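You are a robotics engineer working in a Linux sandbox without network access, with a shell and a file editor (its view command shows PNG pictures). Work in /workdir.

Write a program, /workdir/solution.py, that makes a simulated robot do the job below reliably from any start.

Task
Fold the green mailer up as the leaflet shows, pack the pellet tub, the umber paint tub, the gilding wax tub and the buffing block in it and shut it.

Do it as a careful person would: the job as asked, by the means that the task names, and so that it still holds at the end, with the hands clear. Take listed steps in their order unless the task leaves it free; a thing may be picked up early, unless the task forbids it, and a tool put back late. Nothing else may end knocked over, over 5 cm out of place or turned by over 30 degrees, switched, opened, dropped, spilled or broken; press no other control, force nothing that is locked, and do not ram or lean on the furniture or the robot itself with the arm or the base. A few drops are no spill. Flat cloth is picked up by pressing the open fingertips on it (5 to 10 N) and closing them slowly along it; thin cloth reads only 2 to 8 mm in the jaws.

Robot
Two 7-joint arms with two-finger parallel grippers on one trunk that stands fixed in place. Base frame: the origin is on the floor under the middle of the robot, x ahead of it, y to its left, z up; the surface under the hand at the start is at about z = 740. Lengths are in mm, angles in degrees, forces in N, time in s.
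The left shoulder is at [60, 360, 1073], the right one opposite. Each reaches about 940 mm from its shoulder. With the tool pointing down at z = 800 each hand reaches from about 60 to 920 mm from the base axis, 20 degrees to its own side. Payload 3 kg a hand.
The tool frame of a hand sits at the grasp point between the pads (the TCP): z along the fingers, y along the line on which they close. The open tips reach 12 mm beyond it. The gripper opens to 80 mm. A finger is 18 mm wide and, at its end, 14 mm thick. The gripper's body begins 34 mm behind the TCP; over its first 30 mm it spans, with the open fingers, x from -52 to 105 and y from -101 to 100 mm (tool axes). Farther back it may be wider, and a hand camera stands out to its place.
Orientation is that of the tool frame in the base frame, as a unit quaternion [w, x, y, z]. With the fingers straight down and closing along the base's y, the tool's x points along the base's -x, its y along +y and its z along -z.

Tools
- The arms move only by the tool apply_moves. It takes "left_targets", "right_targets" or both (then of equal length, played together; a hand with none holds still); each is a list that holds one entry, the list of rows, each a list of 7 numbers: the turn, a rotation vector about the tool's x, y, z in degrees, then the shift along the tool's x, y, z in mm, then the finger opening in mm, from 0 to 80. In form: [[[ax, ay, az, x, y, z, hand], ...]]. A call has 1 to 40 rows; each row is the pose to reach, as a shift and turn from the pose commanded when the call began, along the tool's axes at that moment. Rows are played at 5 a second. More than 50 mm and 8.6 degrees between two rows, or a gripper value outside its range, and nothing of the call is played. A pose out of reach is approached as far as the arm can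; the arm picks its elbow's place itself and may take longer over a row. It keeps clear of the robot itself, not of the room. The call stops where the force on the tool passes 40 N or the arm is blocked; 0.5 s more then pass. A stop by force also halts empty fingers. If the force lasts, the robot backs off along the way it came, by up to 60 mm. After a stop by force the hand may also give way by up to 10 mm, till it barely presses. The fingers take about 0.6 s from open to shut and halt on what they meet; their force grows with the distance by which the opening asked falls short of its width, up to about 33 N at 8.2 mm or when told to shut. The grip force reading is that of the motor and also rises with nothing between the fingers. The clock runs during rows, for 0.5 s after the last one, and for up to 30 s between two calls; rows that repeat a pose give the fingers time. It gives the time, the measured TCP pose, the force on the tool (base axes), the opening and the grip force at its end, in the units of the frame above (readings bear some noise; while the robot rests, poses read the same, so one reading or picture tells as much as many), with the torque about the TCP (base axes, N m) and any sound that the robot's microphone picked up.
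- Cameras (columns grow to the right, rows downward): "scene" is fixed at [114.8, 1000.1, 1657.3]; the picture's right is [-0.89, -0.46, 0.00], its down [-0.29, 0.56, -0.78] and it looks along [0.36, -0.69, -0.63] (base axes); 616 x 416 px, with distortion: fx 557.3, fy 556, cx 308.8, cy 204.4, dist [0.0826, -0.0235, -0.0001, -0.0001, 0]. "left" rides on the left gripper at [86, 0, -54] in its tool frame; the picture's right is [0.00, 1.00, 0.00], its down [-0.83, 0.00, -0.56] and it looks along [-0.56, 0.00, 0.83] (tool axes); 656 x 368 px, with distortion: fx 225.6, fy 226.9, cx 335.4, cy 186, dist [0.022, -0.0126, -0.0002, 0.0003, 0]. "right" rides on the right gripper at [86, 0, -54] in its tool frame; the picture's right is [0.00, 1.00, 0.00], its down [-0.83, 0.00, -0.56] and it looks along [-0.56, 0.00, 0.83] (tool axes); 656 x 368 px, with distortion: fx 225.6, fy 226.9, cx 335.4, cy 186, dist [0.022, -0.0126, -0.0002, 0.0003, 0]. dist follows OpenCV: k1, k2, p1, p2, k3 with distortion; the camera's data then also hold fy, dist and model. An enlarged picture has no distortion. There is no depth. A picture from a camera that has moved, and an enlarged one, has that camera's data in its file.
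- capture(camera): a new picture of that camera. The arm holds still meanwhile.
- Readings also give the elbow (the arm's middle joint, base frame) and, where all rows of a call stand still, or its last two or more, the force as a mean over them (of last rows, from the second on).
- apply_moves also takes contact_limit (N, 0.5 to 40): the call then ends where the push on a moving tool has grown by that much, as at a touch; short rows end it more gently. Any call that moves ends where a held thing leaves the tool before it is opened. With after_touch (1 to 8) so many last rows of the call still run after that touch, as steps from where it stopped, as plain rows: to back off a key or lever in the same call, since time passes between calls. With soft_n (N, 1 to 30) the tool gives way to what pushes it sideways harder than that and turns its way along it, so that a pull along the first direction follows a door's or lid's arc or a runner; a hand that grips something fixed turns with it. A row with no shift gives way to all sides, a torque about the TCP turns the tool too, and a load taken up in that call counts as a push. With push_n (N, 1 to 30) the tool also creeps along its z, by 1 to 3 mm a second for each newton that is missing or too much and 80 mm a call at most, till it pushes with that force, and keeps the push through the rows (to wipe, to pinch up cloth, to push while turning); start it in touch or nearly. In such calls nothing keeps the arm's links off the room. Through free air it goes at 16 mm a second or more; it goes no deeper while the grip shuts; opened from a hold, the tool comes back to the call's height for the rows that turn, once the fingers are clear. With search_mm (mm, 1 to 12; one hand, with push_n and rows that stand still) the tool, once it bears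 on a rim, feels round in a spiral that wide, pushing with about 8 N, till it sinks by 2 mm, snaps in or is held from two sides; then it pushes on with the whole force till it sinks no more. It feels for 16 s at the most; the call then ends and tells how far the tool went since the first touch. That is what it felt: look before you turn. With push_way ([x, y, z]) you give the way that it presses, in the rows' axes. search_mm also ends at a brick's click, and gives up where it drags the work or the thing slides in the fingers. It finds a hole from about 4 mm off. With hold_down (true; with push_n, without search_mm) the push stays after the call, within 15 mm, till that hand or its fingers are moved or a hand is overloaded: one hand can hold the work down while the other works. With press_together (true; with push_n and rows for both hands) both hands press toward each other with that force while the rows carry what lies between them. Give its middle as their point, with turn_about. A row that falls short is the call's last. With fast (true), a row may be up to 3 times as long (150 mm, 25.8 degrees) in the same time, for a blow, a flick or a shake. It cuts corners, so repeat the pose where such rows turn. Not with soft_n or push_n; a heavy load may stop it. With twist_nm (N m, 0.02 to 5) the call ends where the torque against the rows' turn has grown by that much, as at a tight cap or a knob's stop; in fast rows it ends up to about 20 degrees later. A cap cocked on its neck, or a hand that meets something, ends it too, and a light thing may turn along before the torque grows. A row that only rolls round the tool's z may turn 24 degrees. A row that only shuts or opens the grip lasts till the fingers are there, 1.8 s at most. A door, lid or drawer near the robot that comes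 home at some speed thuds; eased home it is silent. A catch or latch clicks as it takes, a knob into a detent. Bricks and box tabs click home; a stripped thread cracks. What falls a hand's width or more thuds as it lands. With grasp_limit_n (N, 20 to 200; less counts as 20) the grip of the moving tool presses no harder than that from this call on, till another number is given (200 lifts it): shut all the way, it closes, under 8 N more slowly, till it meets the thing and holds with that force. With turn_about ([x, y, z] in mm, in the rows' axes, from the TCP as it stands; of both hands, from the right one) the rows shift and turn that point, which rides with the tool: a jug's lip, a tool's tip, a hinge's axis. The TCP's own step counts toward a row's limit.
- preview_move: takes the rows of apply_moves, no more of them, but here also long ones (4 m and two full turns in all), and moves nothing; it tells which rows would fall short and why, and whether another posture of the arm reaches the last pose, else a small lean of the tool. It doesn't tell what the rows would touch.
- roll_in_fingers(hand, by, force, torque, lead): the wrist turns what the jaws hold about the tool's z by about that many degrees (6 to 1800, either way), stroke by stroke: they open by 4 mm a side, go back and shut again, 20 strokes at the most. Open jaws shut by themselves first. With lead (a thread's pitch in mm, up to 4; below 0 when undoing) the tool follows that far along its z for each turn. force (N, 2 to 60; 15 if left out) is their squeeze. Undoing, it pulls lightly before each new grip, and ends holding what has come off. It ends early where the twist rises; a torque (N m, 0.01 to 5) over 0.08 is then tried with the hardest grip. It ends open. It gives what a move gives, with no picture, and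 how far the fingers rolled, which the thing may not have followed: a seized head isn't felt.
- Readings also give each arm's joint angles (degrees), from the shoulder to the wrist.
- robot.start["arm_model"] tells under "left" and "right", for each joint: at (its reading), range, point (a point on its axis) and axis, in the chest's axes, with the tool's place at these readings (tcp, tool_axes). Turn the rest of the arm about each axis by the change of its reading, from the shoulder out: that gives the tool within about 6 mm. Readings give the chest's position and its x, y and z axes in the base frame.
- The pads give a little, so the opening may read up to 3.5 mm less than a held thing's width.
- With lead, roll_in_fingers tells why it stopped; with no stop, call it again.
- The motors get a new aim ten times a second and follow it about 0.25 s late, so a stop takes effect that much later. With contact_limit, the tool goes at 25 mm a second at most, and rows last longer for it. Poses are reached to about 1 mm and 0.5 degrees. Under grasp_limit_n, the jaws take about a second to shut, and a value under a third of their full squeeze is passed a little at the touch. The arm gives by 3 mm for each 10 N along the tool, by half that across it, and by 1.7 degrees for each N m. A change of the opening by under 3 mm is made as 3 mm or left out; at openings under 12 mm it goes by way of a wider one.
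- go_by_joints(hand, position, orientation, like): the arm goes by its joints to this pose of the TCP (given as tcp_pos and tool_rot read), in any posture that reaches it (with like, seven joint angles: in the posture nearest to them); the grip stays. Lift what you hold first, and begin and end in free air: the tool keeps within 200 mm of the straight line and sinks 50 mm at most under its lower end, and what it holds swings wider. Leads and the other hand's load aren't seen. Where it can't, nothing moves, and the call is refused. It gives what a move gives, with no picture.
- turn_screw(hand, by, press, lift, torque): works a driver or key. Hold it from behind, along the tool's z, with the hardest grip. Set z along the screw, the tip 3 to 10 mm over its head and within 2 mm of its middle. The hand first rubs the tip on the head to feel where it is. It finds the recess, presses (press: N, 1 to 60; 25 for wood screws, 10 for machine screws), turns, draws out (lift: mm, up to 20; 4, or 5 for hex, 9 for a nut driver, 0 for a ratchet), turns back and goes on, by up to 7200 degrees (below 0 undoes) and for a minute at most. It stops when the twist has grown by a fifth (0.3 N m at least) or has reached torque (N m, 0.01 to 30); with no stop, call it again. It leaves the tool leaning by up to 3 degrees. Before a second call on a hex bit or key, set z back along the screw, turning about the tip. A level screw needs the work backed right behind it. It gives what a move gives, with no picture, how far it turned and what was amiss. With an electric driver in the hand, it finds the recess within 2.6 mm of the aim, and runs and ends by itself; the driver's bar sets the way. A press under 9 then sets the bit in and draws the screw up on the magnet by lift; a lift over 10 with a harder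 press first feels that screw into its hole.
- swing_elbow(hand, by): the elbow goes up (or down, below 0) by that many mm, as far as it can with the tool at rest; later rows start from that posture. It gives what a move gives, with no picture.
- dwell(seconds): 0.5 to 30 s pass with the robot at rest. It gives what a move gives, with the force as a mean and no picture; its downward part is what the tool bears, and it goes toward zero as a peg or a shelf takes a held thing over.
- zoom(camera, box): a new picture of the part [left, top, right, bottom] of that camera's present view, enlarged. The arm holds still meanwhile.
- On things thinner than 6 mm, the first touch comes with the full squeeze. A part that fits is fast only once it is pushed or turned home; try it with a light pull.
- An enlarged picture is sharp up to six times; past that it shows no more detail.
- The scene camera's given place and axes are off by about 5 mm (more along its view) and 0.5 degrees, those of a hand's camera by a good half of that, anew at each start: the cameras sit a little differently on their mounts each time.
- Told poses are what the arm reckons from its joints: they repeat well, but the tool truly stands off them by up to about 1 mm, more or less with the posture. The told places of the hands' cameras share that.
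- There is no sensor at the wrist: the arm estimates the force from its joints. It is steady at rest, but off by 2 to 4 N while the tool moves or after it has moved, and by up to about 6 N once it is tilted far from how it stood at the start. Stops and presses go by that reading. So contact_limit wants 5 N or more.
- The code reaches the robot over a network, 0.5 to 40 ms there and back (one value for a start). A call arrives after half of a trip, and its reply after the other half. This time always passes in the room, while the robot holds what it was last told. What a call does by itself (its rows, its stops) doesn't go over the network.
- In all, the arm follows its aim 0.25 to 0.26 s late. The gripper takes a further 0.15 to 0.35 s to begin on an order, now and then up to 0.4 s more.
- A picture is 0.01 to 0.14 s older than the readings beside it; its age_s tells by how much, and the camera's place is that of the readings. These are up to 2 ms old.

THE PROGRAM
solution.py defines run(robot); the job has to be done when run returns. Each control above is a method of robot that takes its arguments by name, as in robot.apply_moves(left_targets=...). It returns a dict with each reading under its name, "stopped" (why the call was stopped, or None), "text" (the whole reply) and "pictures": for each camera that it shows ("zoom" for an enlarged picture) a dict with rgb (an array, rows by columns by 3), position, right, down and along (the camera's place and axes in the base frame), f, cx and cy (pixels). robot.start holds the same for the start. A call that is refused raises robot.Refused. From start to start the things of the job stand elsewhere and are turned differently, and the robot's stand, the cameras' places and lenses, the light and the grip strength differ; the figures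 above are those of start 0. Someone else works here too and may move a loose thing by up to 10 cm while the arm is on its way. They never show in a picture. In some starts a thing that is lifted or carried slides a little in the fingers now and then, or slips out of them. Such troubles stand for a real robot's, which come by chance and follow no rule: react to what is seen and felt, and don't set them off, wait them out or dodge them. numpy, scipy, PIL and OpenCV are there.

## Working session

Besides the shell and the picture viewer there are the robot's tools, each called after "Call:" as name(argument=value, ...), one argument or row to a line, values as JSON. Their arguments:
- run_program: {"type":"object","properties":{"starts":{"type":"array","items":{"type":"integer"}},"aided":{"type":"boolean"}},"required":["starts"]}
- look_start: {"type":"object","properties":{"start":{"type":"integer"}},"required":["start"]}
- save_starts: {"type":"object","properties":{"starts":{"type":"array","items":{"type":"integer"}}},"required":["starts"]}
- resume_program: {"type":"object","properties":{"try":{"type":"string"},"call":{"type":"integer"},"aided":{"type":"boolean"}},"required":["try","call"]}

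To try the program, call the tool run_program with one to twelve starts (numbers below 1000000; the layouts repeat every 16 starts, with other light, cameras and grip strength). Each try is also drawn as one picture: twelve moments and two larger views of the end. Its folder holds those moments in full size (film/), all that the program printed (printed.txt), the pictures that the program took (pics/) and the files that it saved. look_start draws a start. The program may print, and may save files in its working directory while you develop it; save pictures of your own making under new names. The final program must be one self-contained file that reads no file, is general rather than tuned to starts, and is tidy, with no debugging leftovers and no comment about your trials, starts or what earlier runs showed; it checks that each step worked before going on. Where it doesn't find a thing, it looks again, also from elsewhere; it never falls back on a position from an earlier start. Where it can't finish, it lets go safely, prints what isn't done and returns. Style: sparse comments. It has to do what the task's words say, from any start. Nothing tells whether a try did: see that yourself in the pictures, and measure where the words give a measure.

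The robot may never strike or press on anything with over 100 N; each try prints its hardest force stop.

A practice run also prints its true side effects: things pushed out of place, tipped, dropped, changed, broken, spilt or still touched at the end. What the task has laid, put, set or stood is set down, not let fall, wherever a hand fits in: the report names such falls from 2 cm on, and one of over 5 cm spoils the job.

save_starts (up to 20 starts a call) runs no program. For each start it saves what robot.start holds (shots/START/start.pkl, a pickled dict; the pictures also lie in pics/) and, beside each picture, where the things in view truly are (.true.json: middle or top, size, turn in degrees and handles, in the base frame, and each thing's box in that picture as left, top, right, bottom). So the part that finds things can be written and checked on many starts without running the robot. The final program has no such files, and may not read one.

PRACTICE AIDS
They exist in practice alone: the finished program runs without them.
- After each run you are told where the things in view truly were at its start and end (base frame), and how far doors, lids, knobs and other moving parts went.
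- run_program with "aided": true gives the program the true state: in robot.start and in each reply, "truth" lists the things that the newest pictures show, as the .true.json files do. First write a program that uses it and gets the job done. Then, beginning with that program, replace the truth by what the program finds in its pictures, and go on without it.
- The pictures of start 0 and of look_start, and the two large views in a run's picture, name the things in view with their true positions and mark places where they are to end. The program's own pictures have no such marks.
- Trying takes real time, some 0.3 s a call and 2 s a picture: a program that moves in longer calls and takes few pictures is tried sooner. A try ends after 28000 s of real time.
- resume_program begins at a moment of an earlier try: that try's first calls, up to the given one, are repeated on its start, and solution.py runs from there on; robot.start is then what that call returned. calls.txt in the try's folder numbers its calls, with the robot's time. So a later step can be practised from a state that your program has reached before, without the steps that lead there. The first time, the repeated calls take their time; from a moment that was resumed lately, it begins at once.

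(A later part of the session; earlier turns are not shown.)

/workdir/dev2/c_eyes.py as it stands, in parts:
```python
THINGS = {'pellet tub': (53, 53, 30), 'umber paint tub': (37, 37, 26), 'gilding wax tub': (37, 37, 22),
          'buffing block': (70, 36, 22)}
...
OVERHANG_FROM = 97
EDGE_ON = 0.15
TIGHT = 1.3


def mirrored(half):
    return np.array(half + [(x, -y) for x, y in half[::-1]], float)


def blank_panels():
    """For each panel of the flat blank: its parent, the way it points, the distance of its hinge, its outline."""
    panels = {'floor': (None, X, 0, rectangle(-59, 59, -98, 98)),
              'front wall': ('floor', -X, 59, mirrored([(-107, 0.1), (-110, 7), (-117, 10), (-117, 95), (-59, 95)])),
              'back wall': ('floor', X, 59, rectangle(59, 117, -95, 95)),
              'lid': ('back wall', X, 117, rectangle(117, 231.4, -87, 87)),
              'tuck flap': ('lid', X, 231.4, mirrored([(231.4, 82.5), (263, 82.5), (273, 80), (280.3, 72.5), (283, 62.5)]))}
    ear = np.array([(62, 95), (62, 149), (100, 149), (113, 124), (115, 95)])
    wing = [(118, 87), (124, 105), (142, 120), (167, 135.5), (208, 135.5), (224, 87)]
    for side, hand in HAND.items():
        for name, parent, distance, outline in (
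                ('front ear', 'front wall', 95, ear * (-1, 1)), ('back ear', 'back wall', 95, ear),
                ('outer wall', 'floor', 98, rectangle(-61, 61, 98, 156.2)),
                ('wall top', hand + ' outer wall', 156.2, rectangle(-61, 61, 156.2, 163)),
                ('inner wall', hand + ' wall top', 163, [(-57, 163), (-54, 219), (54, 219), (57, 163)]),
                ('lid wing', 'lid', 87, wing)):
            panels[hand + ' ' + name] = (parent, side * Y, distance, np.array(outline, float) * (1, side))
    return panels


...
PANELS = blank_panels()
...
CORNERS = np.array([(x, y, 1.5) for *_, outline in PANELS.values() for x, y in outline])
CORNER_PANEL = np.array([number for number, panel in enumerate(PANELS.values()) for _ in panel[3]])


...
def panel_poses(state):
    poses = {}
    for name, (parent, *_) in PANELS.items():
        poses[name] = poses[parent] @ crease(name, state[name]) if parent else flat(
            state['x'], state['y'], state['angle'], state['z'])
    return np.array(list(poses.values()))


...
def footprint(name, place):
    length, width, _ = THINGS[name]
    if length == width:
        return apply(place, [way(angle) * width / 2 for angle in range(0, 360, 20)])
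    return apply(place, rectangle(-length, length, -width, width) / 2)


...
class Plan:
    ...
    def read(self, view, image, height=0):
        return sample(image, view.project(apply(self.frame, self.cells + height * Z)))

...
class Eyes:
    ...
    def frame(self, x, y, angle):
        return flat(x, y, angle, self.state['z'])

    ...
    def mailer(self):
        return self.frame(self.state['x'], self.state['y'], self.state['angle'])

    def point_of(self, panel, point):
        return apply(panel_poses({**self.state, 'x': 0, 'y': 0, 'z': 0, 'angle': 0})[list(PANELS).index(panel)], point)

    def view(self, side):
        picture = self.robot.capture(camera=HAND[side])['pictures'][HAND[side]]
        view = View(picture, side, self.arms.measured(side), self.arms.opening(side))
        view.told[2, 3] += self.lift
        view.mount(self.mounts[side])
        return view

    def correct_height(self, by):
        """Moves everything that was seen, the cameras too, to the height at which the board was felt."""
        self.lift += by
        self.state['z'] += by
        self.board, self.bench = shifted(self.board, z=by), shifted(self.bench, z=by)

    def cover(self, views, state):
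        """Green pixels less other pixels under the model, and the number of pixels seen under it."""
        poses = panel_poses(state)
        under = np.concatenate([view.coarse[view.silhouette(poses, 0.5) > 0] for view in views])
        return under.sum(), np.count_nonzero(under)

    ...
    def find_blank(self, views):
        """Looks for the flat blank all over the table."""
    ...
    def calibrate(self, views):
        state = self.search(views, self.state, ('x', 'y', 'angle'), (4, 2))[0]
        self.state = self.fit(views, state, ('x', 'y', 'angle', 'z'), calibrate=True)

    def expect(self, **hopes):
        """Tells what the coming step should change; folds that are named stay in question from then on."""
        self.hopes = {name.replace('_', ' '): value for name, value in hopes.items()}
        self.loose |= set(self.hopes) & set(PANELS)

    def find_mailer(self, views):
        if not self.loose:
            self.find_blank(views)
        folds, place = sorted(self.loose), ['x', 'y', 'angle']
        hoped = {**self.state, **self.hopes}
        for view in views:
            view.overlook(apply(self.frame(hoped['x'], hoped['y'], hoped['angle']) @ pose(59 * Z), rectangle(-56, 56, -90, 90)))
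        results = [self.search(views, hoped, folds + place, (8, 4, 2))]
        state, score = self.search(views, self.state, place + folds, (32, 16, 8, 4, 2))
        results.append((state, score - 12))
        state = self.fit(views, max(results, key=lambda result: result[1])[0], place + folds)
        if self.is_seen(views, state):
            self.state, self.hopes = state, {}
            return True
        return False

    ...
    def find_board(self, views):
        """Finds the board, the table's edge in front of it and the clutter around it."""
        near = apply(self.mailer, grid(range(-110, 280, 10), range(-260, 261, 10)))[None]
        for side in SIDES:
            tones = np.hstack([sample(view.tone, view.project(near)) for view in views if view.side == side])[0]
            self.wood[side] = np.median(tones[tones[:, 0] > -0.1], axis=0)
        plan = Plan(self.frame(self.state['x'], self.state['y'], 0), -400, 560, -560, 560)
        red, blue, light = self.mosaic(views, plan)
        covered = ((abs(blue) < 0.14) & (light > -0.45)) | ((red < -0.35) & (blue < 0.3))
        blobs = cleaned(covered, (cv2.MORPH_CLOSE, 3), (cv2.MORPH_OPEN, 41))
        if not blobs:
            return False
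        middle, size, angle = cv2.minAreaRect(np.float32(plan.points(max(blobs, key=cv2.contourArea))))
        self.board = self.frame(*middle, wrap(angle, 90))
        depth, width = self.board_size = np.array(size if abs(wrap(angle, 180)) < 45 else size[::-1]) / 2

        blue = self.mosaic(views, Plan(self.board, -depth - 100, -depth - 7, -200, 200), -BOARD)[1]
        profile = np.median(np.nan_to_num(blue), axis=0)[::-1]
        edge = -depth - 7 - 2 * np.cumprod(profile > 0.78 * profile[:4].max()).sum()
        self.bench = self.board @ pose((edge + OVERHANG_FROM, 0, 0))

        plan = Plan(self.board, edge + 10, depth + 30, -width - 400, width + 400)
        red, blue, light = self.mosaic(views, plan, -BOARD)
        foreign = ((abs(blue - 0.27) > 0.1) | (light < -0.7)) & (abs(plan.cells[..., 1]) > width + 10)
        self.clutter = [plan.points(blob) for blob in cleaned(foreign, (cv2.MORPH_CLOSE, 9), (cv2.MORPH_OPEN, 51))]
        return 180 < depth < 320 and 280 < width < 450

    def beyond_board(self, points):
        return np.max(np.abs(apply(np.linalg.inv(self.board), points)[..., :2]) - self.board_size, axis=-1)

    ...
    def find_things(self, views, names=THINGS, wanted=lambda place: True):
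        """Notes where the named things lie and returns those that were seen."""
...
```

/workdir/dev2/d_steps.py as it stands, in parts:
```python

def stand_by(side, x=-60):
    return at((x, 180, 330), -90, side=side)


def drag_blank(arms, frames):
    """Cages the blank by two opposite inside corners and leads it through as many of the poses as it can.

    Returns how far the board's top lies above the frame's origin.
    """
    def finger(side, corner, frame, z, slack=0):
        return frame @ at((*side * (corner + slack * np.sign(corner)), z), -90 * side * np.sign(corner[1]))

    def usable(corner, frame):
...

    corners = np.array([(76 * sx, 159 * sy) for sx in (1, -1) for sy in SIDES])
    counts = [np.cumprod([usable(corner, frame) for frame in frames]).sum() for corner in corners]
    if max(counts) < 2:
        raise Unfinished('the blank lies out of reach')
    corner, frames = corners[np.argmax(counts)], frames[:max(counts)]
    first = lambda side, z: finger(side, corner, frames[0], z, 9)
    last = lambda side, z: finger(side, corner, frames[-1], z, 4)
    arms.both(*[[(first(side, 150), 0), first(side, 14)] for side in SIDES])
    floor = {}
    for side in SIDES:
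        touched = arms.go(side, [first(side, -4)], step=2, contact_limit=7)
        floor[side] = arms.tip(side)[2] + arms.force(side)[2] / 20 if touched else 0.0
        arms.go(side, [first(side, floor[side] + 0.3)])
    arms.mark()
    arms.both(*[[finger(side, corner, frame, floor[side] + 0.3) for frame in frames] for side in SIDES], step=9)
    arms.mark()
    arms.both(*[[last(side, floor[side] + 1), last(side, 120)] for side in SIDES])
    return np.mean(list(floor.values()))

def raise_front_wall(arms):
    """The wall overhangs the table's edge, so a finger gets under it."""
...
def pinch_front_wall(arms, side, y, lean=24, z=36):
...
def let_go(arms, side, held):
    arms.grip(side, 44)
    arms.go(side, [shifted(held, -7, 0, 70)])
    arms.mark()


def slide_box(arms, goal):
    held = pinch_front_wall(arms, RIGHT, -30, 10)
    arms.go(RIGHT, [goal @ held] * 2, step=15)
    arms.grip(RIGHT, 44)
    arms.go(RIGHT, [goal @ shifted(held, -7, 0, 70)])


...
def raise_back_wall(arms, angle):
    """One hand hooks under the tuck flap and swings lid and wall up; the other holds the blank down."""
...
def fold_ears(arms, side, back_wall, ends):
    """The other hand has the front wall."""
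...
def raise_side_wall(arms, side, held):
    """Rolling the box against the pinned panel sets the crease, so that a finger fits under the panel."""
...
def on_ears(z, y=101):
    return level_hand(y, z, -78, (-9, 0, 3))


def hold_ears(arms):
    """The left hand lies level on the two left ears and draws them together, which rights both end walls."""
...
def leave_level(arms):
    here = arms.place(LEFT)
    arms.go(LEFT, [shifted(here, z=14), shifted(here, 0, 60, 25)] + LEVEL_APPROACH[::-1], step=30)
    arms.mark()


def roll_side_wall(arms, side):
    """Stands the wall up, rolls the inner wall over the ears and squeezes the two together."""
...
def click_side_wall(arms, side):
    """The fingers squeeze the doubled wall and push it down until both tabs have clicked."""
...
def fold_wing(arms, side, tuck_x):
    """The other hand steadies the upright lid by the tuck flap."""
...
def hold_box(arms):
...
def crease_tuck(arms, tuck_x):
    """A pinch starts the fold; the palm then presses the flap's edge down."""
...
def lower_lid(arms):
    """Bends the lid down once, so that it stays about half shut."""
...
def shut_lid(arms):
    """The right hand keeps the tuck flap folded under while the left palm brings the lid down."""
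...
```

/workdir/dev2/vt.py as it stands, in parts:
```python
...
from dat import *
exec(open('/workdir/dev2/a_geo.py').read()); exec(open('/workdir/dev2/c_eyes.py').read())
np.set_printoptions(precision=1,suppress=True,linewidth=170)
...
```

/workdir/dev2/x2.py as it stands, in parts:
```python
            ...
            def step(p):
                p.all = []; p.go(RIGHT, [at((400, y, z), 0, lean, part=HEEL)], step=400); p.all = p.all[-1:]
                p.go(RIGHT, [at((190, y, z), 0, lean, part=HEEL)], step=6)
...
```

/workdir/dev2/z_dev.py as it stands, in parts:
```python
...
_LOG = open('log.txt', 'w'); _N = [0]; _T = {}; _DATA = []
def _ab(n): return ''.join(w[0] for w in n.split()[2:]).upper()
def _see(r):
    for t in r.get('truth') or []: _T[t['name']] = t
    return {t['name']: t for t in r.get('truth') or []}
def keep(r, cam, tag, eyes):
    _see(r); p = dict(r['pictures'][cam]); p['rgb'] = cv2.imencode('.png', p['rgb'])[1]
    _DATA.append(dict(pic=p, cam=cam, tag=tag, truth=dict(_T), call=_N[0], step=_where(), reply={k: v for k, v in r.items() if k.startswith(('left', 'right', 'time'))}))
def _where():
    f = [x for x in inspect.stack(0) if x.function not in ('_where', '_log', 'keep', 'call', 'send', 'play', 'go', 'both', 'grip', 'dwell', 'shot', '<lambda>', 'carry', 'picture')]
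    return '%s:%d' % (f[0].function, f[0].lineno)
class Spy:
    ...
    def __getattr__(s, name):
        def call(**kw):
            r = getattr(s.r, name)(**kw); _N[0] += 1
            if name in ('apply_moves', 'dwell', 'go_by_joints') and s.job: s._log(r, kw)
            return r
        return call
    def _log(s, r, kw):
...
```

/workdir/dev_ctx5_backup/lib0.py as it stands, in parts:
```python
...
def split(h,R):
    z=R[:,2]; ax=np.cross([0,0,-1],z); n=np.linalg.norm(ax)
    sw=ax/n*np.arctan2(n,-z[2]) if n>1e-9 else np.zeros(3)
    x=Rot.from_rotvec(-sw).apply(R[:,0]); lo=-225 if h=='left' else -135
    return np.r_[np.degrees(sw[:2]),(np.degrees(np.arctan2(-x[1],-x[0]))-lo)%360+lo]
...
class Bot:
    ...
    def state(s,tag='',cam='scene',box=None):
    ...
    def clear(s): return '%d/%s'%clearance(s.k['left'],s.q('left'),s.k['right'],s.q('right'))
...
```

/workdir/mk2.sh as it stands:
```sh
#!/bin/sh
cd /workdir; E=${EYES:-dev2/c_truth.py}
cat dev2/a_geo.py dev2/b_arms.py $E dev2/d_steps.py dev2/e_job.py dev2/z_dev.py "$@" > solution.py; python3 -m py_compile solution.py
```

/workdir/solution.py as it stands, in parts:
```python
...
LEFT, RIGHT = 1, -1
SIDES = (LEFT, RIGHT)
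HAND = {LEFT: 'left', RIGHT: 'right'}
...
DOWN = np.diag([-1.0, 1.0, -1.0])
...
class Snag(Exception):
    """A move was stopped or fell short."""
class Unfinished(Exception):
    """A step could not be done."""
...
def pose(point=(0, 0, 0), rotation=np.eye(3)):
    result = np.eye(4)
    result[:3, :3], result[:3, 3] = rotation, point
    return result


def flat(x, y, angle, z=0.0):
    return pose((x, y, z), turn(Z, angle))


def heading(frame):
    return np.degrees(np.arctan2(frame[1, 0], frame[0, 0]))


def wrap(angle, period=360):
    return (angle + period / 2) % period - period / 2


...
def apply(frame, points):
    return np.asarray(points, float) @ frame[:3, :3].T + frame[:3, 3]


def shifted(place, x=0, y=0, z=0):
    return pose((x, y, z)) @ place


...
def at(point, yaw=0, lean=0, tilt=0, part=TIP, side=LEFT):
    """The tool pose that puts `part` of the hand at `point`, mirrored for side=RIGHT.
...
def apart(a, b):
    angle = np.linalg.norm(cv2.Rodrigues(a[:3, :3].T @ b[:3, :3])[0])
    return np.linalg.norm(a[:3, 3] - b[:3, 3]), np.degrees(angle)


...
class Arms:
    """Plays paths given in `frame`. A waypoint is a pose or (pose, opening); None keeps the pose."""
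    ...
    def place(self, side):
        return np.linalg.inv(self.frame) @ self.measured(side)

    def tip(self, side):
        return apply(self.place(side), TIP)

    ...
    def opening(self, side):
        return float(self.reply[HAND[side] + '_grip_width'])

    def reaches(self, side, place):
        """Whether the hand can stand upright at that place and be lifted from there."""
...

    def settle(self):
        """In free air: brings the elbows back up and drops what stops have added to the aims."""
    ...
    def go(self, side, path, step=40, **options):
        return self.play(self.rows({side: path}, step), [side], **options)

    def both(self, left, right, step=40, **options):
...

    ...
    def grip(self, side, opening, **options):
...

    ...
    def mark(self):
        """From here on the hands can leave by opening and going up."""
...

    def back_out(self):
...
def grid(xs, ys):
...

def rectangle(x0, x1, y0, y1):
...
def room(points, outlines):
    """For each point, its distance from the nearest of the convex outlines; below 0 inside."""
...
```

```bash
cd /workdir && cp -r dev2 dev2_truth_backup && cat > dev2/e_job.py <<'E'


def grasp_yaw(name, place, neighbours, tall):
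    """The yaw at which the open fingers keep clear of the neighbours and the hand of tall things."""
    length, width, _ = THINGS[name]
    reach = width / 2 + 10
    fingers = grid((-9, 9), (-reach - 14, -reach, reach, reach + 14))
    body = np.r_[grid((-31, 20), np.linspace(-101, 101, 7)), grid((-108, -70, 52), (-17, 17))]

    def merit(yaw):
        hand = flat(*place[:2, 3], yaw)
        free = min(room(apply(hand, fingers), neighbours).min(), room(apply(hand, body), tall).min() - 8)
        return min(free, 14) - abs(yaw) / 60

    along = wrap(heading(place), 180)
    yaws = range(-120, 121, 15) if length == width else [y for y in along + np.array([-180, 0, 180]) if abs(y) < 125]
    return max(yaws, key=merit)


def slide_path(start, bench):
    """The poses by which the blank gets from `start` to the origin; a big turn is made within easy reach."""
    middle = pose((48, 0, 0))
    legs = [np.append((start @ middle)[:2, 3], heading(start)), np.array([48.0, 0, 0])]
    if abs(legs[0][2]) > 25:
        pivot = np.clip(bench[0, 3] + legs[0][0], 490, 580) - bench[0, 3]
        legs[1:1] = [np.array([pivot, 0, angle]) for angle in (legs[0][2], np.sign(legs[0][2]) * 15)]
    steps = [np.linspace(a, b, int(np.abs((b - a) / (8, 8, 3)).max()) + 1, endpoint=False) for a, b in zip(legs, legs[1:])]
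    return [flat(*step) @ np.linalg.inv(middle) for step in (*np.vstack(steps), legs[-1])]


BOX_OUTLINES = [rectangle(-63, 63, -101, 101), rectangle(50, 75, -137, 137)]
EASY_REACH = 520
# Where each thing is set down in the box, and where it is pushed from there.
SEATS = {'pellet tub': ((0, 28), (28, 48)), 'umber paint tub': ((-8, -10), (35, 0)),
         'gilding wax tub': ((-26, 38), None), 'buffing block': ((-12, -41), None)}
# From where the hands look: (point, yaw, lean), mirrored for the right hand.
SURVEY = [((-90, 160, 320), 0, -10), ((-30, 190, 300), -90, 0), ((50, 190, 240), -140, 0)]
VANTAGES = [((10, 290, 290), 0, -10), ((150, 330, 280), 0, -10), ((-50, 200, 300), 0, -10),
            ((220, 200, 320), -90, 0), ((-30, 400, 290), 0, -10)]


class Job:
    def __init__(self, robot):
        self.arms = Arms(robot)
        self.eyes = Eyes(robot, self.arms)
        self.locked = set()
        self.board_felt = self.ears_slipped = False

    def attempt(self, what, step, done, tries=3):
        for _ in range(tries):
            if done():
                return
            try:
                step()
            except Snag as snag:
                print('%s: %s' % (what, snag))
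                self.eyes.expect()
                self.arms.back_out()
            self.look()
        if not done():
            raise Unfinished(what)

    def local(self, place):
        return np.linalg.inv(self.arms.frame) @ place

    def fold(self, part, side=None):
        return self.eyes.state[panel(part, side)]

    def views_from(self, point, yaw, lean, frame=None):
        origin = np.eye(4) if frame is None else self.local(frame)
        self.arms.both(*[[(origin @ at(point, yaw, lean, side=side), 80)] for side in SIDES])
        self.arms.settle()
        self.arms.mark()
        return [self.eyes.view(side) for side in SIDES]

    def survey(self):
        eyes = self.eyes
        for x, y in ((570, 70), (570, -110), (570, 250), (700, 70)):
            self.arms.frame = eyes.frame(x, y, 0)
            views = self.views_from(*SURVEY[0])
            if eyes.find_blank(views):
                self.arms.frame = eyes.frame(*apply(eyes.mailer, (48, 0))[:2], 0)
                for vantage in SURVEY[1:]:
                    views += self.views_from(*vantage)
                eyes.calibrate(views)
                if eyes.find_board(views):
                    return
                self.views_from(*SURVEY[1])
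        raise Unfinished('finding the mailer on its board')

    def look(self):
        """Finds the mailer's place and folds. The cameras keep out of the front wall's plane."""
        x = -130 if self.locked else -60
        for point in ((x, 180, 330), (x + 50, 230, 380), (x + 130, 180, 380)):
            if self.eyes.find_mailer(self.views_from(point, -90, 0)):
                self.arms.frame = self.eyes.mailer
                return
        raise Unfinished('finding the mailer again')

    def look_for_things(self):
        """Looks from one place after another until all the things whose places are unknown have been seen."""
        missing = lambda: [name for name in THINGS if name not in self.eyes.things]
        for vantage in VANTAGES:
            if missing():
                self.eyes.find_things(self.views_from(*vantage, self.eyes.bench), missing())
        if missing():
            raise Unfinished('finding the ' + ' and the '.join(missing()))

    def thing(self, name):
        return self.local(self.eyes.things[name])

    def others(self, name):
        return [footprint(other, self.thing(other)) for other in self.eyes.things if other != name]

    def pick(self, name, tall=()):
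        """Returns the hand that holds the thing just above where it lay."""
        arms, eyes, (length, width, height) = self.arms, self.eyes, THINGS[name]
        side = LEFT if self.thing(name)[1, 3] > 0 else RIGHT
        tall = [*tall, *(apply(np.linalg.inv(arms.frame), outline) for outline in eyes.clutter)]
        spot = lambda z: at((*self.thing(name)[:2, 3], z), yaw)
        for _ in range(4):
            before, yaw = eyes.things[name], grasp_yaw(name, self.thing(name), self.others(name), tall)
            arms.go(side, [(spot(max(arms.tip(side)[2], 110)), width + 20), spot(110)])
            if not eyes.find_things([eyes.view(side)], [name], lambda place: apart(place, before)[0] < 150):
                raise Snag('the %s is not where it was' % name)
            if apart(before, eyes.things[name])[0] < 15:
                break
        yaw += wrap(heading(self.thing(name)) - yaw, 180) * (length != width)
        low = max(self.thing(name)[2, 3] - height / 2 + 12, 3)
        arms.mark()
        arms.go(side, [spot(low + 35)])
        if arms.go(side, [spot(low)], step=5, contact_limit=9) and arms.tip(side)[2] > low + 5:
            raise Snag('a finger came down on the %s' % name)
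        arms.grip(side, 0, grasp_limit_n=20)
        if not height - 6 < arms.opening(side) < width + 6:
            raise Snag('the %s is not between the fingers' % name)
        arms.mark()
        self.carry(side, name, [spot(low + 14)])
        del eyes.things[name]
        return side

    def carry(self, side, name, path, step=30):
        if self.arms.go(side, path, step=step) or self.arms.opening(side) < 12:
            self.arms.mark()
            raise Snag('the %s slipped out' % name)

    def way_back(self):
        return max(EASY_REACH - self.eyes.bench[0, 3], 0)

    def swept(self):
        """The parts of the board over which the blank and the fingers will pass."""
        path, back = slide_path(self.local(self.eyes.mailer), self.eyes.bench), self.way_back()
        return [np.vstack([apply(frame, CORNERS) for frame in path]), rectangle(218, 284, 80, 275),
                rectangle(-60, back + 60, -224, 224), rectangle(back - 46, back + 30, -338, 338)]

    def free_spot(self, name):
        length, width, _ = THINGS[name]
        radius = np.hypot(length, width) / 2 if length > width else width / 2
        here = self.thing(name)[:2, 3]
        side = LEFT if here[1] > 0 else RIGHT
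        spots = grid(range(-40, 321, 8), side * np.arange(180, 441, 8))
        beyond = self.eyes.beyond_board(apply(self.arms.frame, spots))
        spots = spots[(beyond < -width / 2 - 3) & (room(spots, self.swept()) > radius + 9)
                      & (room(spots, self.others(name)) > radius + 16)]
        spots = [spot for spot in spots if self.arms.reaches(side, flat(*spot, 0))]
        if not spots:
            raise Unfinished('setting the %s aside' % name)
        return min(spots, key=lambda spot: np.linalg.norm(spot - here)), radius

    def move_aside(self, name):
        arms, (spot, radius) = self.arms, self.free_spot(name)
        side = self.pick(name)
        here, yaw = arms.tip(side), heading(arms.place(side) @ pose(rotation=DOWN))
        over = 52 if room(np.linspace(here[:2], spot, 12), self.others(name)).min() < radius + 25 else 26
        self.carry(side, name, [at((*here[:2], over), yaw), at((*spot, over), yaw)])
        self.carry(side, name, [at((*spot, 12.5), yaw)], step=6)
        arms.grip(side, THINGS[name][1] + 12)
        arms.go(side, [at((*spot, 110), yaw)])
        arms.mark()

    def clear_the_way(self):
        self.arms.frame = self.eyes.bench
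        for _ in range(9):
            self.eyes.things.clear()
            self.look_for_things()
            names = [name for name in THINGS if room(footprint(name, self.thing(name)), self.swept()).min() < 3]
            if not names:
                return
            try:
                self.move_aside(names[0])
            except Snag as snag:
                print('clearing the board:', snag)
                self.arms.back_out()
        raise Unfinished('clearing the board')

    def blank_is_placed(self):
        start = np.linalg.inv(self.eyes.bench) @ self.eyes.mailer
        return self.board_felt and abs(start[0, 3]) < 5 and abs(start[1, 3]) < 15 and abs(heading(start)) < 3

    def place_blank(self):
        self.arms.frame = self.eyes.bench
        self.eyes.correct_height(drag_blank(self.arms, slide_path(self.local(self.eyes.mailer), self.eyes.bench)))
        self.board_felt = True

    def slide_to(self, place, within):
        def slide():
            self.eyes.expect({'x': place[0, 3], 'y': place[1, 3], 'angle': heading(place)})
            slide_box(self.arms, self.local(place))
            self.arms.frame = place

        self.attempt('sliding the mailer within easy reach', slide,
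                     lambda: max(apart(place, self.eyes.mailer) / np.array([within, 8])) < 1)

    def raise_front(self):
        self.eyes.expect({'front wall': 73})
        raise_front_wall(self.arms)

    def raise_back(self):
        self.eyes.expect({'back wall': 75})
        raise_back_wall(self.arms, self.fold('back wall'))

    def loose_ears(self, side):
        return [end for end, name in EARS.items() if self.fold(name, side) < 65]

    def fold_side(self, side, ends):
        self.eyes.expect({panel(EARS[end], side): 79 for end in ends})
        held = pinch_front_wall(self.arms, -side, -60 * side)
        fold_ears(self.arms, side, self.fold('back wall'), ends)
        let_go(self.arms, -side, held)

    def lift_side(self, side):
        self.eyes.expect({panel('outer wall', side): 46})
        held = pinch_front_wall(self.arms, -side, -60 * side)
        raise_side_wall(self.arms, side, held)
        let_go(self.arms, -side, held)

    def right_end_walls(self):
        """Only the left hand can lie level, so the right side is locked first."""
        hold_ears(self.arms)
        self.eyes.expect({'front wall': 85, 'back wall': 85})
        self.eyes.find_mailer([self.eyes.view(RIGHT)])
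        self.ears_slipped = self.fold('back wall') < 80
        if self.ears_slipped:
            raise Snag('the end walls did not come upright')

    def lock_side(self, side):
        arms, first = self.arms, not self.locked
        if self.ears_slipped:
            self.ears_slipped = False
            return self.fold_side(LEFT, EARS)
        held = self.right_end_walls() if first else pinch_front_wall(arms, -side, -60 * side)
        self.eyes.expect({panel(part, side): 55 for part in ('outer wall', 'wall top', 'inner wall')})
        roll_side_wall(arms, side)
        arms.heard = ''
        clicked = click_side_wall(arms, side)
        if not clicked:
            if first:
                arms.go(LEFT, [(on_ears(57), 51)] * 4)
            clicked = click_side_wall(arms, side)
        if clicked:
            self.locked.add(side)
            self.eyes.expect({'back wall': 89})
            self.eyes.fix({'front wall': 89.5, **{panel(part, side): angle for part, angle in LOCKED.items()}})
        arms.go(side, [(at((-2, 95, z), side=side), 30) for z in (22, 95)], step=25)
        arms.mark()
        if first:
            arms.go(side, [at((-40, 220, 200), -30, side=side)])
            leave_level(arms)
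        else:
            let_go(arms, -side, held)

    def is_inside(self, place):
        return np.all(np.abs(self.local(place)[:2, 3]) < (56, 88))

    def look_into_box(self, side):
        eyes = self.eyes
        self.arms.go(side, [(at((-15, 0, 115)), 80)])
        self.arms.mark()
        eyes.things = {name: place for name, place in eyes.things.items() if not self.is_inside(place)}
        eyes.find_things([eyes.view(side)], THINGS, self.is_inside)

    def pack(self, name):
        arms, width = self.arms, THINGS[name][1]
        (x, y), pushed = SEATS[name]
        side = self.pick(name, BOX_OUTLINES)
        here, start = arms.tip(side), arms.place(side)
        wide = side * max(abs(here[1]), 290)
        path = [shifted(start, z=55 - here[2]), shifted(start, 0, wide - here[1], 55 - here[2])]
        path += [at((-30, wide, 60)), at((-25, 200 * side, 92)), at((-15, y, 92)), at((x, y, 75)), at((x, y, 34))]
        self.carry(side, name, path)
        self.carry(side, name, [at((x, y, 17))], step=6)
        arms.grip(side, width + 8)
        arms.mark()
        if pushed:
            behind, end = at((x - width / 2 - 12, y, 18)), pushed[0] - 0.445 * width - 9
            arms.go(side, [behind] + [(behind, 0.45 * width)] * 3 + [at((end, pushed[1], 18))], step=12)
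            x, y = end - 6, pushed[1]
            arms.go(side, [at((x, y, 18))])
        arms.go(side, [at((x - 2, y, 75))])
        self.look_into_box(side)

    def tuck_x(self):
        return self.eyes.point_of('tuck flap', (258, 0, 1.5))[0]

    def bend_wing(self, side):
        self.eyes.expect({panel('lid wing', side): 95})
        fold_wing(self.arms, side, self.tuck_x())

    def prepare_lid(self):
        self.eyes.expect({'tuck flap': 62, 'lid': 50})
        hold_box(self.arms)
        if self.fold('tuck flap') < 40:
            crease_tuck(self.arms, self.tuck_x())
        lower_lid(self.arms)
        leave_level(self.arms)

    def shut(self):
        self.eyes.expect({'tuck flap': 88, 'lid': 91})
        shut_lid(self.arms)

    def lay_out(self):
        self.survey()
        self.clear_the_way()
        self.look()
        self.attempt('sliding the blank to the table edge', self.place_blank, self.blank_is_placed, 6)

    def fold_box(self):
        self.attempt('raising the front wall', self.raise_front, lambda: self.fold('front wall') > 58)
        self.attempt('raising the back wall', self.raise_back, lambda: self.fold('back wall') > 58)
        self.slide_to(self.eyes.bench @ pose((self.way_back(), 0, 0)), 9)
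        for side in SIDES:
            self.attempt('folding the %s ears' % HAND[side], lambda: self.fold_side(side, self.loose_ears(side)),
                         lambda: not self.loose_ears(side))
        for side in (RIGHT, LEFT):
            self.attempt('raising the %s wall' % HAND[side], lambda: self.lift_side(side),
                         lambda: self.fold('outer wall', side) > 30)
            self.attempt('locking the %s wall' % HAND[side], lambda: self.lock_side(side), lambda: side in self.locked, 5)

    def fill_box(self):
        self.eyes.things.clear()
        for _ in range(12):
            self.look_for_things()
            self.look()
            names = [name for name in THINGS if not self.is_inside(self.eyes.things[name])]
            if not names:
                return
            try:
                self.pack(names[0])
            except Snag as snag:
                print('packing the %s: %s' % (names[0], snag))
                self.arms.back_out()
                self.look()
                self.eyes.things.clear()
                self.look_into_box(LEFT)
            if len(self.eyes.things) < len(THINGS):
                self.look()
        raise Unfinished('packing the ' + ' and the '.join(names))

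    def close_box(self):
        self.slide_to(shifted(self.eyes.mailer, y=-np.clip(self.eyes.mailer[1, 3] - 100, 0, 110)), 30)
        for side in (RIGHT, LEFT):
            self.attempt('folding the %s wing' % HAND[side], lambda: self.bend_wing(side),
                         lambda: self.fold('lid wing', side) > 82)
        self.attempt('folding the tuck flap', self.prepare_lid, lambda: self.fold('tuck flap') > 40 and self.fold('lid') > 35)
        self.attempt('shutting the lid', self.shut, lambda: self.fold('lid') > 82)

    def do(self):
        self.lay_out()
        self.fold_box()
        self.fill_box()
        self.close_box()


def run(robot):
    job = Job(robot)
    try:
        job.do()
    except (Snag, Unfinished) as trouble:
        try:
            job.arms.back_out()
        except Snag:
            pass
        print('Not done:', trouble)
    else:
        print('The mailer is folded, packed and shut.')
E
python3 - <<'E'
s=open('dev2/c_eyes.py').read()
s=s.replace('''def mirrored(half):''','''def panel(part, side=None):
    return part if side is None else HAND[side] + ' ' + part


def mirrored(half):''')
s=s.replace('''    for side, hand in HAND.items():
        for name, parent''','''    for side in SIDES:
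        for name, parent''').replace("hand + ' outer wall'","panel('outer wall', side)").replace("hand + ' wall top'","panel('wall top', side)").replace("panels[hand + ' ' + name]","panels[panel(name, side)]")
s=s.replace("CORNER_PANEL = np.array([number for number, panel in enumerate(PANELS.values()) for _ in panel[3]])\n","""CORNER_PANEL = np.array([number for number, (*_, outline) in enumerate(PANELS.values()) for _ in outline])
EARS = {-1: 'front ear', 1: 'back ear'}
LOCKED = {'front ear': 89.5, 'back ear': 89.5, 'outer wall': 89.5, 'wall top': 85, 'inner wall': 95}
""")
s=s.replace('''    def point_of(self, panel, point):
        return apply(panel_poses({**self.state, 'x': 0, 'y': 0, 'z': 0, 'angle': 0})[list(PANELS).index(panel)], point)''','''    def point_of(self, name, point):
        return apply(panel_poses({**self.state, 'x': 0, 'y': 0, 'z': 0, 'angle': 0})[list(PANELS).index(name)], point)''')
a=s.index("    def expect("); b=s.index("    def find_mailer")
s=s[:a]+'''    def expect(self, hopes=()):
        """Tells what the coming step should change; folds that are named stay in question from then on."""
        self.hopes = dict(hopes)
        self.loose |= set(self.hopes) & set(PANELS)

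    def fix(self, folds):
        self.state.update(folds)
        self.loose -= set(folds)

'''+s[b:]
s=s.replace("EDGE_ON = 0.15\nTIGHT = 1.3\n","").replace("EDGE_ON","0.15").replace("TIGHT","1.3")
open('dev2/c_eyes.py','w').write(s)
d=open('dev2/d_steps.py').read()
a=d.index("def stand_by"); b=d.index("def drag_blank")
d=d[:a]+d[b:]
d=d.replace("first(side, 150), 0), first(side, 14)]","first(side, 150), 0), first(side, 14)]").replace("[first(side, -4)], step=2","[first(side, -9)], step=2")
open('dev2/d_steps.py','w').write(d)
z=open('dev2/z_dev.py').read()
a=z.index("def keep"); b=z.index("def _where")
z=z[:a]+'''def keep(r, cam):
    _see(r); p = dict(r['pictures'][cam]); p['rgb'] = cv2.imencode('.png', p['rgb'])[1]
    _DATA.append(dict(pic=p, cam=cam, tag=_where().split(':')[0], truth=dict(_T), seen=list(_see(r)), call=_N[0]))
def _say(o): _LOG.write(o.replace(', ', ',') + '\\n'); _LOG.flush()
def _r(v, n=1): return np.round(np.array(v, float), n).tolist()
_fm, _ft, _fb, _ch = Eyes.find_mailer, Eyes.find_things, Eyes.find_board, Eyes.correct_height
def _find_mailer(e, views):
    pre = pickle.dumps({k: v for k, v in e.__dict__.items() if k not in ('robot', 'arms')})
    ok = _fm(e, views); m = _T.get('green mailer'); c = e.cover(views, e.state); s = e.state
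    if _DATA: _DATA[-1]['eyes'] = pre
    o = '%d EYE %s %.2f at%s' % (_N[0], ok, c[0] / max(c[1], 1), _r([s['x'], s['y'], s['angle']]))
    if m: o += ' err%s' % _r([s['x'] - m['centre'][0], s['y'] - m['centre'][1], wrap(s['angle'] - m['yaw'] - 90)])
    _say(o + ''.join(' %s=%.0f/%.0f' % (_ab('a b ' + n), s[n], _T.get('green mailer ' + n, {}).get('now', -99)) for n in sorted(e.loose)))
    return ok
def _find_things(e, views, *a):
    pre = pickle.dumps({k: v for k, v in e.__dict__.items() if k not in ('robot', 'arms')})
    if _DATA: _DATA[-1]['eyes'] = pre
    f = _ft(e, views, *a)
    _say('%d THINGS ' % _N[0] + ' '.join('%s %.2f %s' % (n.split()[-2][:3], o, _r(p[:3, 3] - _T[n]['centre'] if n in _T else p[:3, 3])) for n, (o, p) in f.items()))
    return f
def _find_board(e, views):
    ok = _fb(e, views); _say('BOARD %s %s %s bench %s z %.1f true %s mounts %s %s' % (ok, _r(e.board[:2, 3]), _r(e.board_size), _r(e.bench[:2, 3]), e.state['z'], _T.get('packing board', {}).get('centre'), _r(e.mounts[1]), _r(e.mounts[-1])))
    return ok
def _correct(e, by): _ch(e, by); _say('HEIGHT %.1f -> %.1f' % (by, e.state['z']))
Eyes.find_mailer, Eyes.find_things, Eyes.find_board, Eyes.correct_height = _find_mailer, _find_things, _find_board, _correct
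'''+z[b:]
z=z.replace("'shot', '<lambda>'","'view', 'views_from', '<listcomp>', '<lambda>'")
z=z.replace("s._log(r, kw)\n            return r","s._log(r, kw)\n            if name == 'capture': keep(r, kw['camera'])\n            return r")
open('dev2/z_dev.py','w').write(z)
m=open('mk2.sh').read().replace('dev2/c_truth.py','dev2/c_eyes.py'); open('mk2.sh','w').write(m)
E
./mk2.sh && cat res.py dev2/r_resume.py dev2/x1.py; python3 -m pyflakes solution.py 2>&1 | head
```

```text
"""res.py run call [file]: build solution.py for a resume, with the truth known at that moment."""
import sys, pickle, glob, subprocess, re
run, call = glob.glob('runs/%s*' % sys.argv[1])[0], int(sys.argv[2])
T = {}
try:
    for d in pickle.load(open(run + '/data.pkl', 'rb')):
        if d['call'] + int(sys.argv[4] if len(sys.argv) > 4 else 0) <= call: T = d['truth']
except FileNotFoundError: pass
open('dev2/q_state.py', 'w').write('\n_T.update(%r)\n' % T)
subprocess.run(['./mk2.sh', 'dev2/q_state.py', sys.argv[3] if len(sys.argv) > 3 else 'dev2/r_resume.py'])
print(run, len(T))


def DEV(job):
    e = job.eyes; e.shot('scene', 'resume'); e.find_mailer(); job.arms.frame = e.mailer
    b = e.t['packing board']; e.bench = flat(*b['centre'][:2], b['yaw'] + 90, 749) @ pose((-158, 0, 0))
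    job.clicked = {s for s in SIDES if job.fold(s, 'wall top') > 78 and job.fold(s, 'outer wall') > 80}
    if len(job.clicked) < 2: job.fold_box()
    if job.folds['tuck flap'] < 20 and job.fold(RIGHT, 'lid wing') < 20: job.fill_box()
    job.close_box()

def DEV(job):
    a, e = job.arms, job.eyes; a.frame = e.mailer
    try: lower_lid(a)
    except Snag as s:
        print(s); print(a.reply['text']); print(np.round(a.place(RIGHT), 2)); print(np.round(job.local(a.goal[RIGHT][0]), 2), len(a.trail), a.lag(RIGHT))
python3.13: No module named pyflakes
```

```bash
cd /workdir && sed -i "s/self.ears_slipped = self.fold('back wall') < 80/self.ears_slipped = min(self.fold('front wall'), self.fold('back wall')) < 80/" dev2/e_job.py && ./mk2.sh
```

```text
(no output)
```

Call:
run_program(
  starts=[12,0],
  aided=true,
)

```text
start 12: the program ran to its end; ended at 496 s after 204 calls; force stops 8, the hardest at 65 N; side effects: none; picture: runs/071_start12/film.png
truly, at the start (base frame, mm): green mailer middle [618.0, 157.0, 750.0], turned -70.0 degrees; pellet tub middle [680.0, 459.0, 764.0], turned -163.0 degrees; green mailer inside top [622.0, 159.0, 752.0], turned -70.0 degrees; umber paint tub middle [536.0, -227.0, 753.0], turned -175.0 degrees; gilding wax tub middle [739.0, -98.0, 760.0], turned -108.0 degrees; buffing block middle [718.0, -163.0, 760.0], turned -170.0 degrees; dial thermometer middle [738.0, -355.0, 801.0], turned -90.0 degrees; filling funnel middle [738.0, -450.0, 808.0], turned -90.0 degrees; green mailer left front ear middle [495.0, 242.0, 750.0], turned to -0.0 degrees (shut 90.0, open 0.0); green mailer left wall top middle [564.0, 308.0, 750.0], turned to -0.0 degrees (shut 90.0, open 0.0); green mailer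 left inner wall middle [553.0, 338.0, 750.0], turned to -0.0 degrees (shut 90.0, open 0.0); green mailer left outer wall middle [575.0, 277.0, 750.0], turned to 0.0 degrees (shut 90.0, open 0.0); green mailer right inner wall middle [683.0, -23.0, 750.0], turned to -0.0 degrees (shut 90.0, open 0.0); green mailer front wall middle [535.0, 127.0, 750.0], turned to 0.0 degrees (shut 90.0, open 0.0); green mailer right wall top middle [672.0, 7.0, 750.0], turned to -0.0 degrees (shut 90.0, open 0.0); green mailer right front ear middle [577.0, 14.0, 750.0], turned to -0.0 degrees (shut 90.0, open 0.0)
truly, at the end (base frame, mm): green mailer middle [543.0, 166.0, 751.0], turned -90.0 degrees; pellet tub middle [680.0, 459.0, 764.0], turned -163.0 degrees; green mailer inside top [547.0, 166.0, 752.0], turned -90.0 degrees; umber paint tub middle [536.0, -227.0, 753.0], turned -175.0 degrees; gilding wax tub middle [739.0, -98.0, 760.0], turned -108.0 degrees; buffing block middle [718.0, -163.0, 760.0], turned -170.0 degrees; green mailer right lid wing middle [624.0, 57.0, 865.0], turned to 0.7 degrees (shut 90.0, open 0.0); green mailer left lid wing middle [626.0, 274.0, 865.0], turned to 0.9 degrees (shut 90.0, open 0.0); green mailer tuck flap middle [641.0, 165.0, 945.0], turned to 0.0 degrees (shut 90.0, open 0.0); green mailer right inner wall middle [543.0, 50.0, 807.0], turned to 67.0 degrees (shut 90.0, open 0.0); green mailer right wall top middle [542.0, 24.0, 792.0], turned to 47.6 degrees (shut 90.0, open 0.0); green mailer right front ear middle [502.0, 67.0, 784.0], turned to 80.7 degrees (shut 90.0, open 0.0); green mailer left front ear middle [502.0, 268.0, 784.0], turned to 76.0 degrees (shut 90.0, open 0.0); green mailer lid middle [625.0, 166.0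, 864.0], turned to -0.0 degrees (shut 90.0, open 0.0); green mailer right outer wall middle [543.0, 46.0, 770.0], turned to 40.8 degrees (shut 90.0, open 0.0); green mailer right back ear middle [582.0, 65.0, 783.0], turned to 77.1 degrees (shut 90.0, open 0.0)
truly, parts that move: green mailer left front ear turns from 90 (shut) to 0 (open) degrees: -0 at the start, -0 to 136.9 on the way, 76 at the end; green mailer left wall top turns from 90 (shut) to 0 (open) degrees: -0 at the start, -0 to -0 on the way, 0 at the end; green mailer left inner wall turns from 90 (shut) to 0 (open) degrees: -0 at the start, -0 to -0 on the way, -0 at the end; green mailer left outer wall turns from 90 (shut) to 0 (open) degrees: 0 at the start, 0 to 1.4 on the way, 0.1 at the end; green mailer right inner wall turns from 90 (shut) to 0 (open) degrees: -0 at the start, -0 to 112.6 on the way, 67 at the end; green mailer front wall turns from 90 (shut) to 0 (open) degrees: 0 at the start, 0 to 127.8 on the way, 87.1 at the end; green mailer right wall top turns from 90 (shut) to 0 (open) degrees: -0 at the start, -0.1 to 87.8 on the way, 47.6 at the end; green mailer right front ear turns from 90 (shut) to 0 (open) degrees: -0 at the start, -0 to 138.8 on the way, 80.7 at the end
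locking the right wall: the end walls did not come upright
locking the right wall: stopped in row 6 (right hand): the force on the tool passed its limit at 44 N (the readings are from after the stop); the commanded pose is now the measured one
locking the right wall: stopped in row 6 (right hand): the force on the tool passed its limit at 45 N (the readings are from after the stop); the commanded pose is now the measured one
Not done: locking the right wall at call 204

start 0: the program ran to its end; ended at 507 s after 218 calls; force stops 9, the hardest at 63 N; side effects: none; picture: runs/071_start0/film.png
truly, at the start (base frame, mm): green mailer middle [536.0, 149.0, 750.0], turned -90.0 degrees; pellet tub middle [684.0, 474.0, 764.0], turned 68.0 degrees; green mailer inside top [540.0, 149.0, 752.0], turned -90.0 degrees; umber paint tub middle [603.0, -212.0, 759.0], turned -1.0 degrees; gilding wax tub middle [470.0, -182.0, 760.0], turned -73.0 degrees; buffing block middle [701.0, -74.0, 760.0], turned -158.0 degrees; green mailer right inner wall middle [537.0, -43.0, 750.0], turned to -0.0 degrees (shut 90.0, open 0.0); green mailer right wall top middle [537.0, -11.0, 750.0], turned to -0.0 degrees (shut 90.0, open 0.0); green mailer left front ear middle [449.0, 270.0, 750.0], turned to -0.0 degrees (shut 90.0, open 0.0); green mailer right outer wall middle [536.0, 21.0, 750.0], turned to 0.0 degrees (shut 90.0, open 0.0); green mailer left outer wall middle [535.0, 276.0, 750.0], turned to 0.0 degrees (shut 90.0, open 0.0); green mailer left wall top middle [535.0, 309.0, 750.0], turned to -0.0 degrees (shut 90.0, open 0.0); green mailer front wall middle [448.0, 148.0, 750.0], turned to 0.0 degrees (shut 90.0, open 0.0); green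 mailer left inner wall middle [535.0, 341.0, 750.0], turned to -0.0 degrees (shut 90.0, open 0.0); green mailer right back ear middle [623.0, 28.0, 750.0], turned to 0.0 degrees (shut 90.0, open 0.0); green mailer right front ear middle [450.0, 27.0, 750.0], turned to -0.0 degrees (shut 90.0, open 0.0)
truly, at the end (base frame, mm): green mailer middle [524.0, 139.0, 751.0], turned -91.0 degrees; pellet tub middle [684.0, 474.0, 764.0], turned 68.0 degrees; green mailer inside top [528.0, 139.0, 752.0], turned -91.0 degrees; umber paint tub middle [603.0, -214.0, 758.0], turned -1.0 degrees; gilding wax tub middle [438.0, -175.0, 760.0], turned -73.0 degrees; buffing block middle [702.0, -74.0, 760.0], turned -158.0 degrees; green mailer right lid wing middle [605.0, 30.0, 865.0], turned to 0.7 degrees (shut 90.0, open 0.0); green mailer tuck flap middle [623.0, 138.0, 945.0], turned to -0.0 degrees (shut 90.0, open 0.0); green mailer left lid wing middle [609.0, 247.0, 865.0], turned to -0.2 degrees (shut 90.0, open 0.0); green mailer right inner wall middle [523.0, 23.0, 811.0], turned to 70.3 degrees (shut 90.0, open 0.0); green mailer right wall top middle [522.0, -2.0, 794.0], turned to 36.9 degrees (shut 90.0, open 0.0); green mailer right front ear middle [482.0, 40.0, 784.0], turned to 79.5 degrees (shut 90.0, open 0.0); green mailer left front ear middle [485.0, 239.0, 784.0], turned to 80.6 degrees (shut 90.0, open 0.0); green mailer lid middle [607.0, 138.0, 864.0], turned to -0.2 degrees (shut 90.0, open 0.0); green mailer right outer wall middle [523.0, 20.0, 770.0], turned to 43.2 degrees (shut 90.0, open 0.0); green mailer right back ear middle [562.0, 40.0, 783.0], turned to 80.3 degrees (shut 90.0, open 0.0)
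truly, parts that move: green mailer right inner wall turns from 90 (shut) to 0 (open) degrees: -0 at the start, -0 to 117.8 on the way, 70.3 at the end; green mailer right wall top turns from 90 (shut) to 0 (open) degrees: -0 at the start, -0.1 to 69.9 on the way, 36.9 at the end; green mailer left front ear turns from 90 (shut) to 0 (open) degrees: -0 at the start, -0 to 140.2 on the way, 80.6 at the end; green mailer right outer wall turns from 90 (shut) to 0 (open) degrees: 0 at the start, -0.2 to 90.9 on the way, 43.2 at the end; green mailer left outer wall turns from 90 (shut) to 0 (open) degrees: 0 at the start, 0 to 1.1 on the way, 0 at the end; green mailer left wall top turns from 90 (shut) to 0 (open) degrees: -0 at the start, -0 to -0 on the way, 0 at the end; green mailer front wall turns from 90 (shut) to 0 (open) degrees: 0 at the start, 0 to 127.4 on the way, 88.4 at the end; green mailer left inner wall turns from 90 (shut) to 0 (open) degrees: -0 at the start, -0 to -0 on the way, 0 at the end
locking the right wall: the end walls did not come upright
locking the right wall: stopped in row 7 (right hand): the force on the tool passed its limit at 51 N (the readings are from after the stop); the commanded pose is now the measured one
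locking the right wall: stopped in row 6 (right hand): the force on the tool passed its limit at 43 N (the readings are from after the stop); the commanded pose is now the measured one
Not done: locking the right wall at call 218
```

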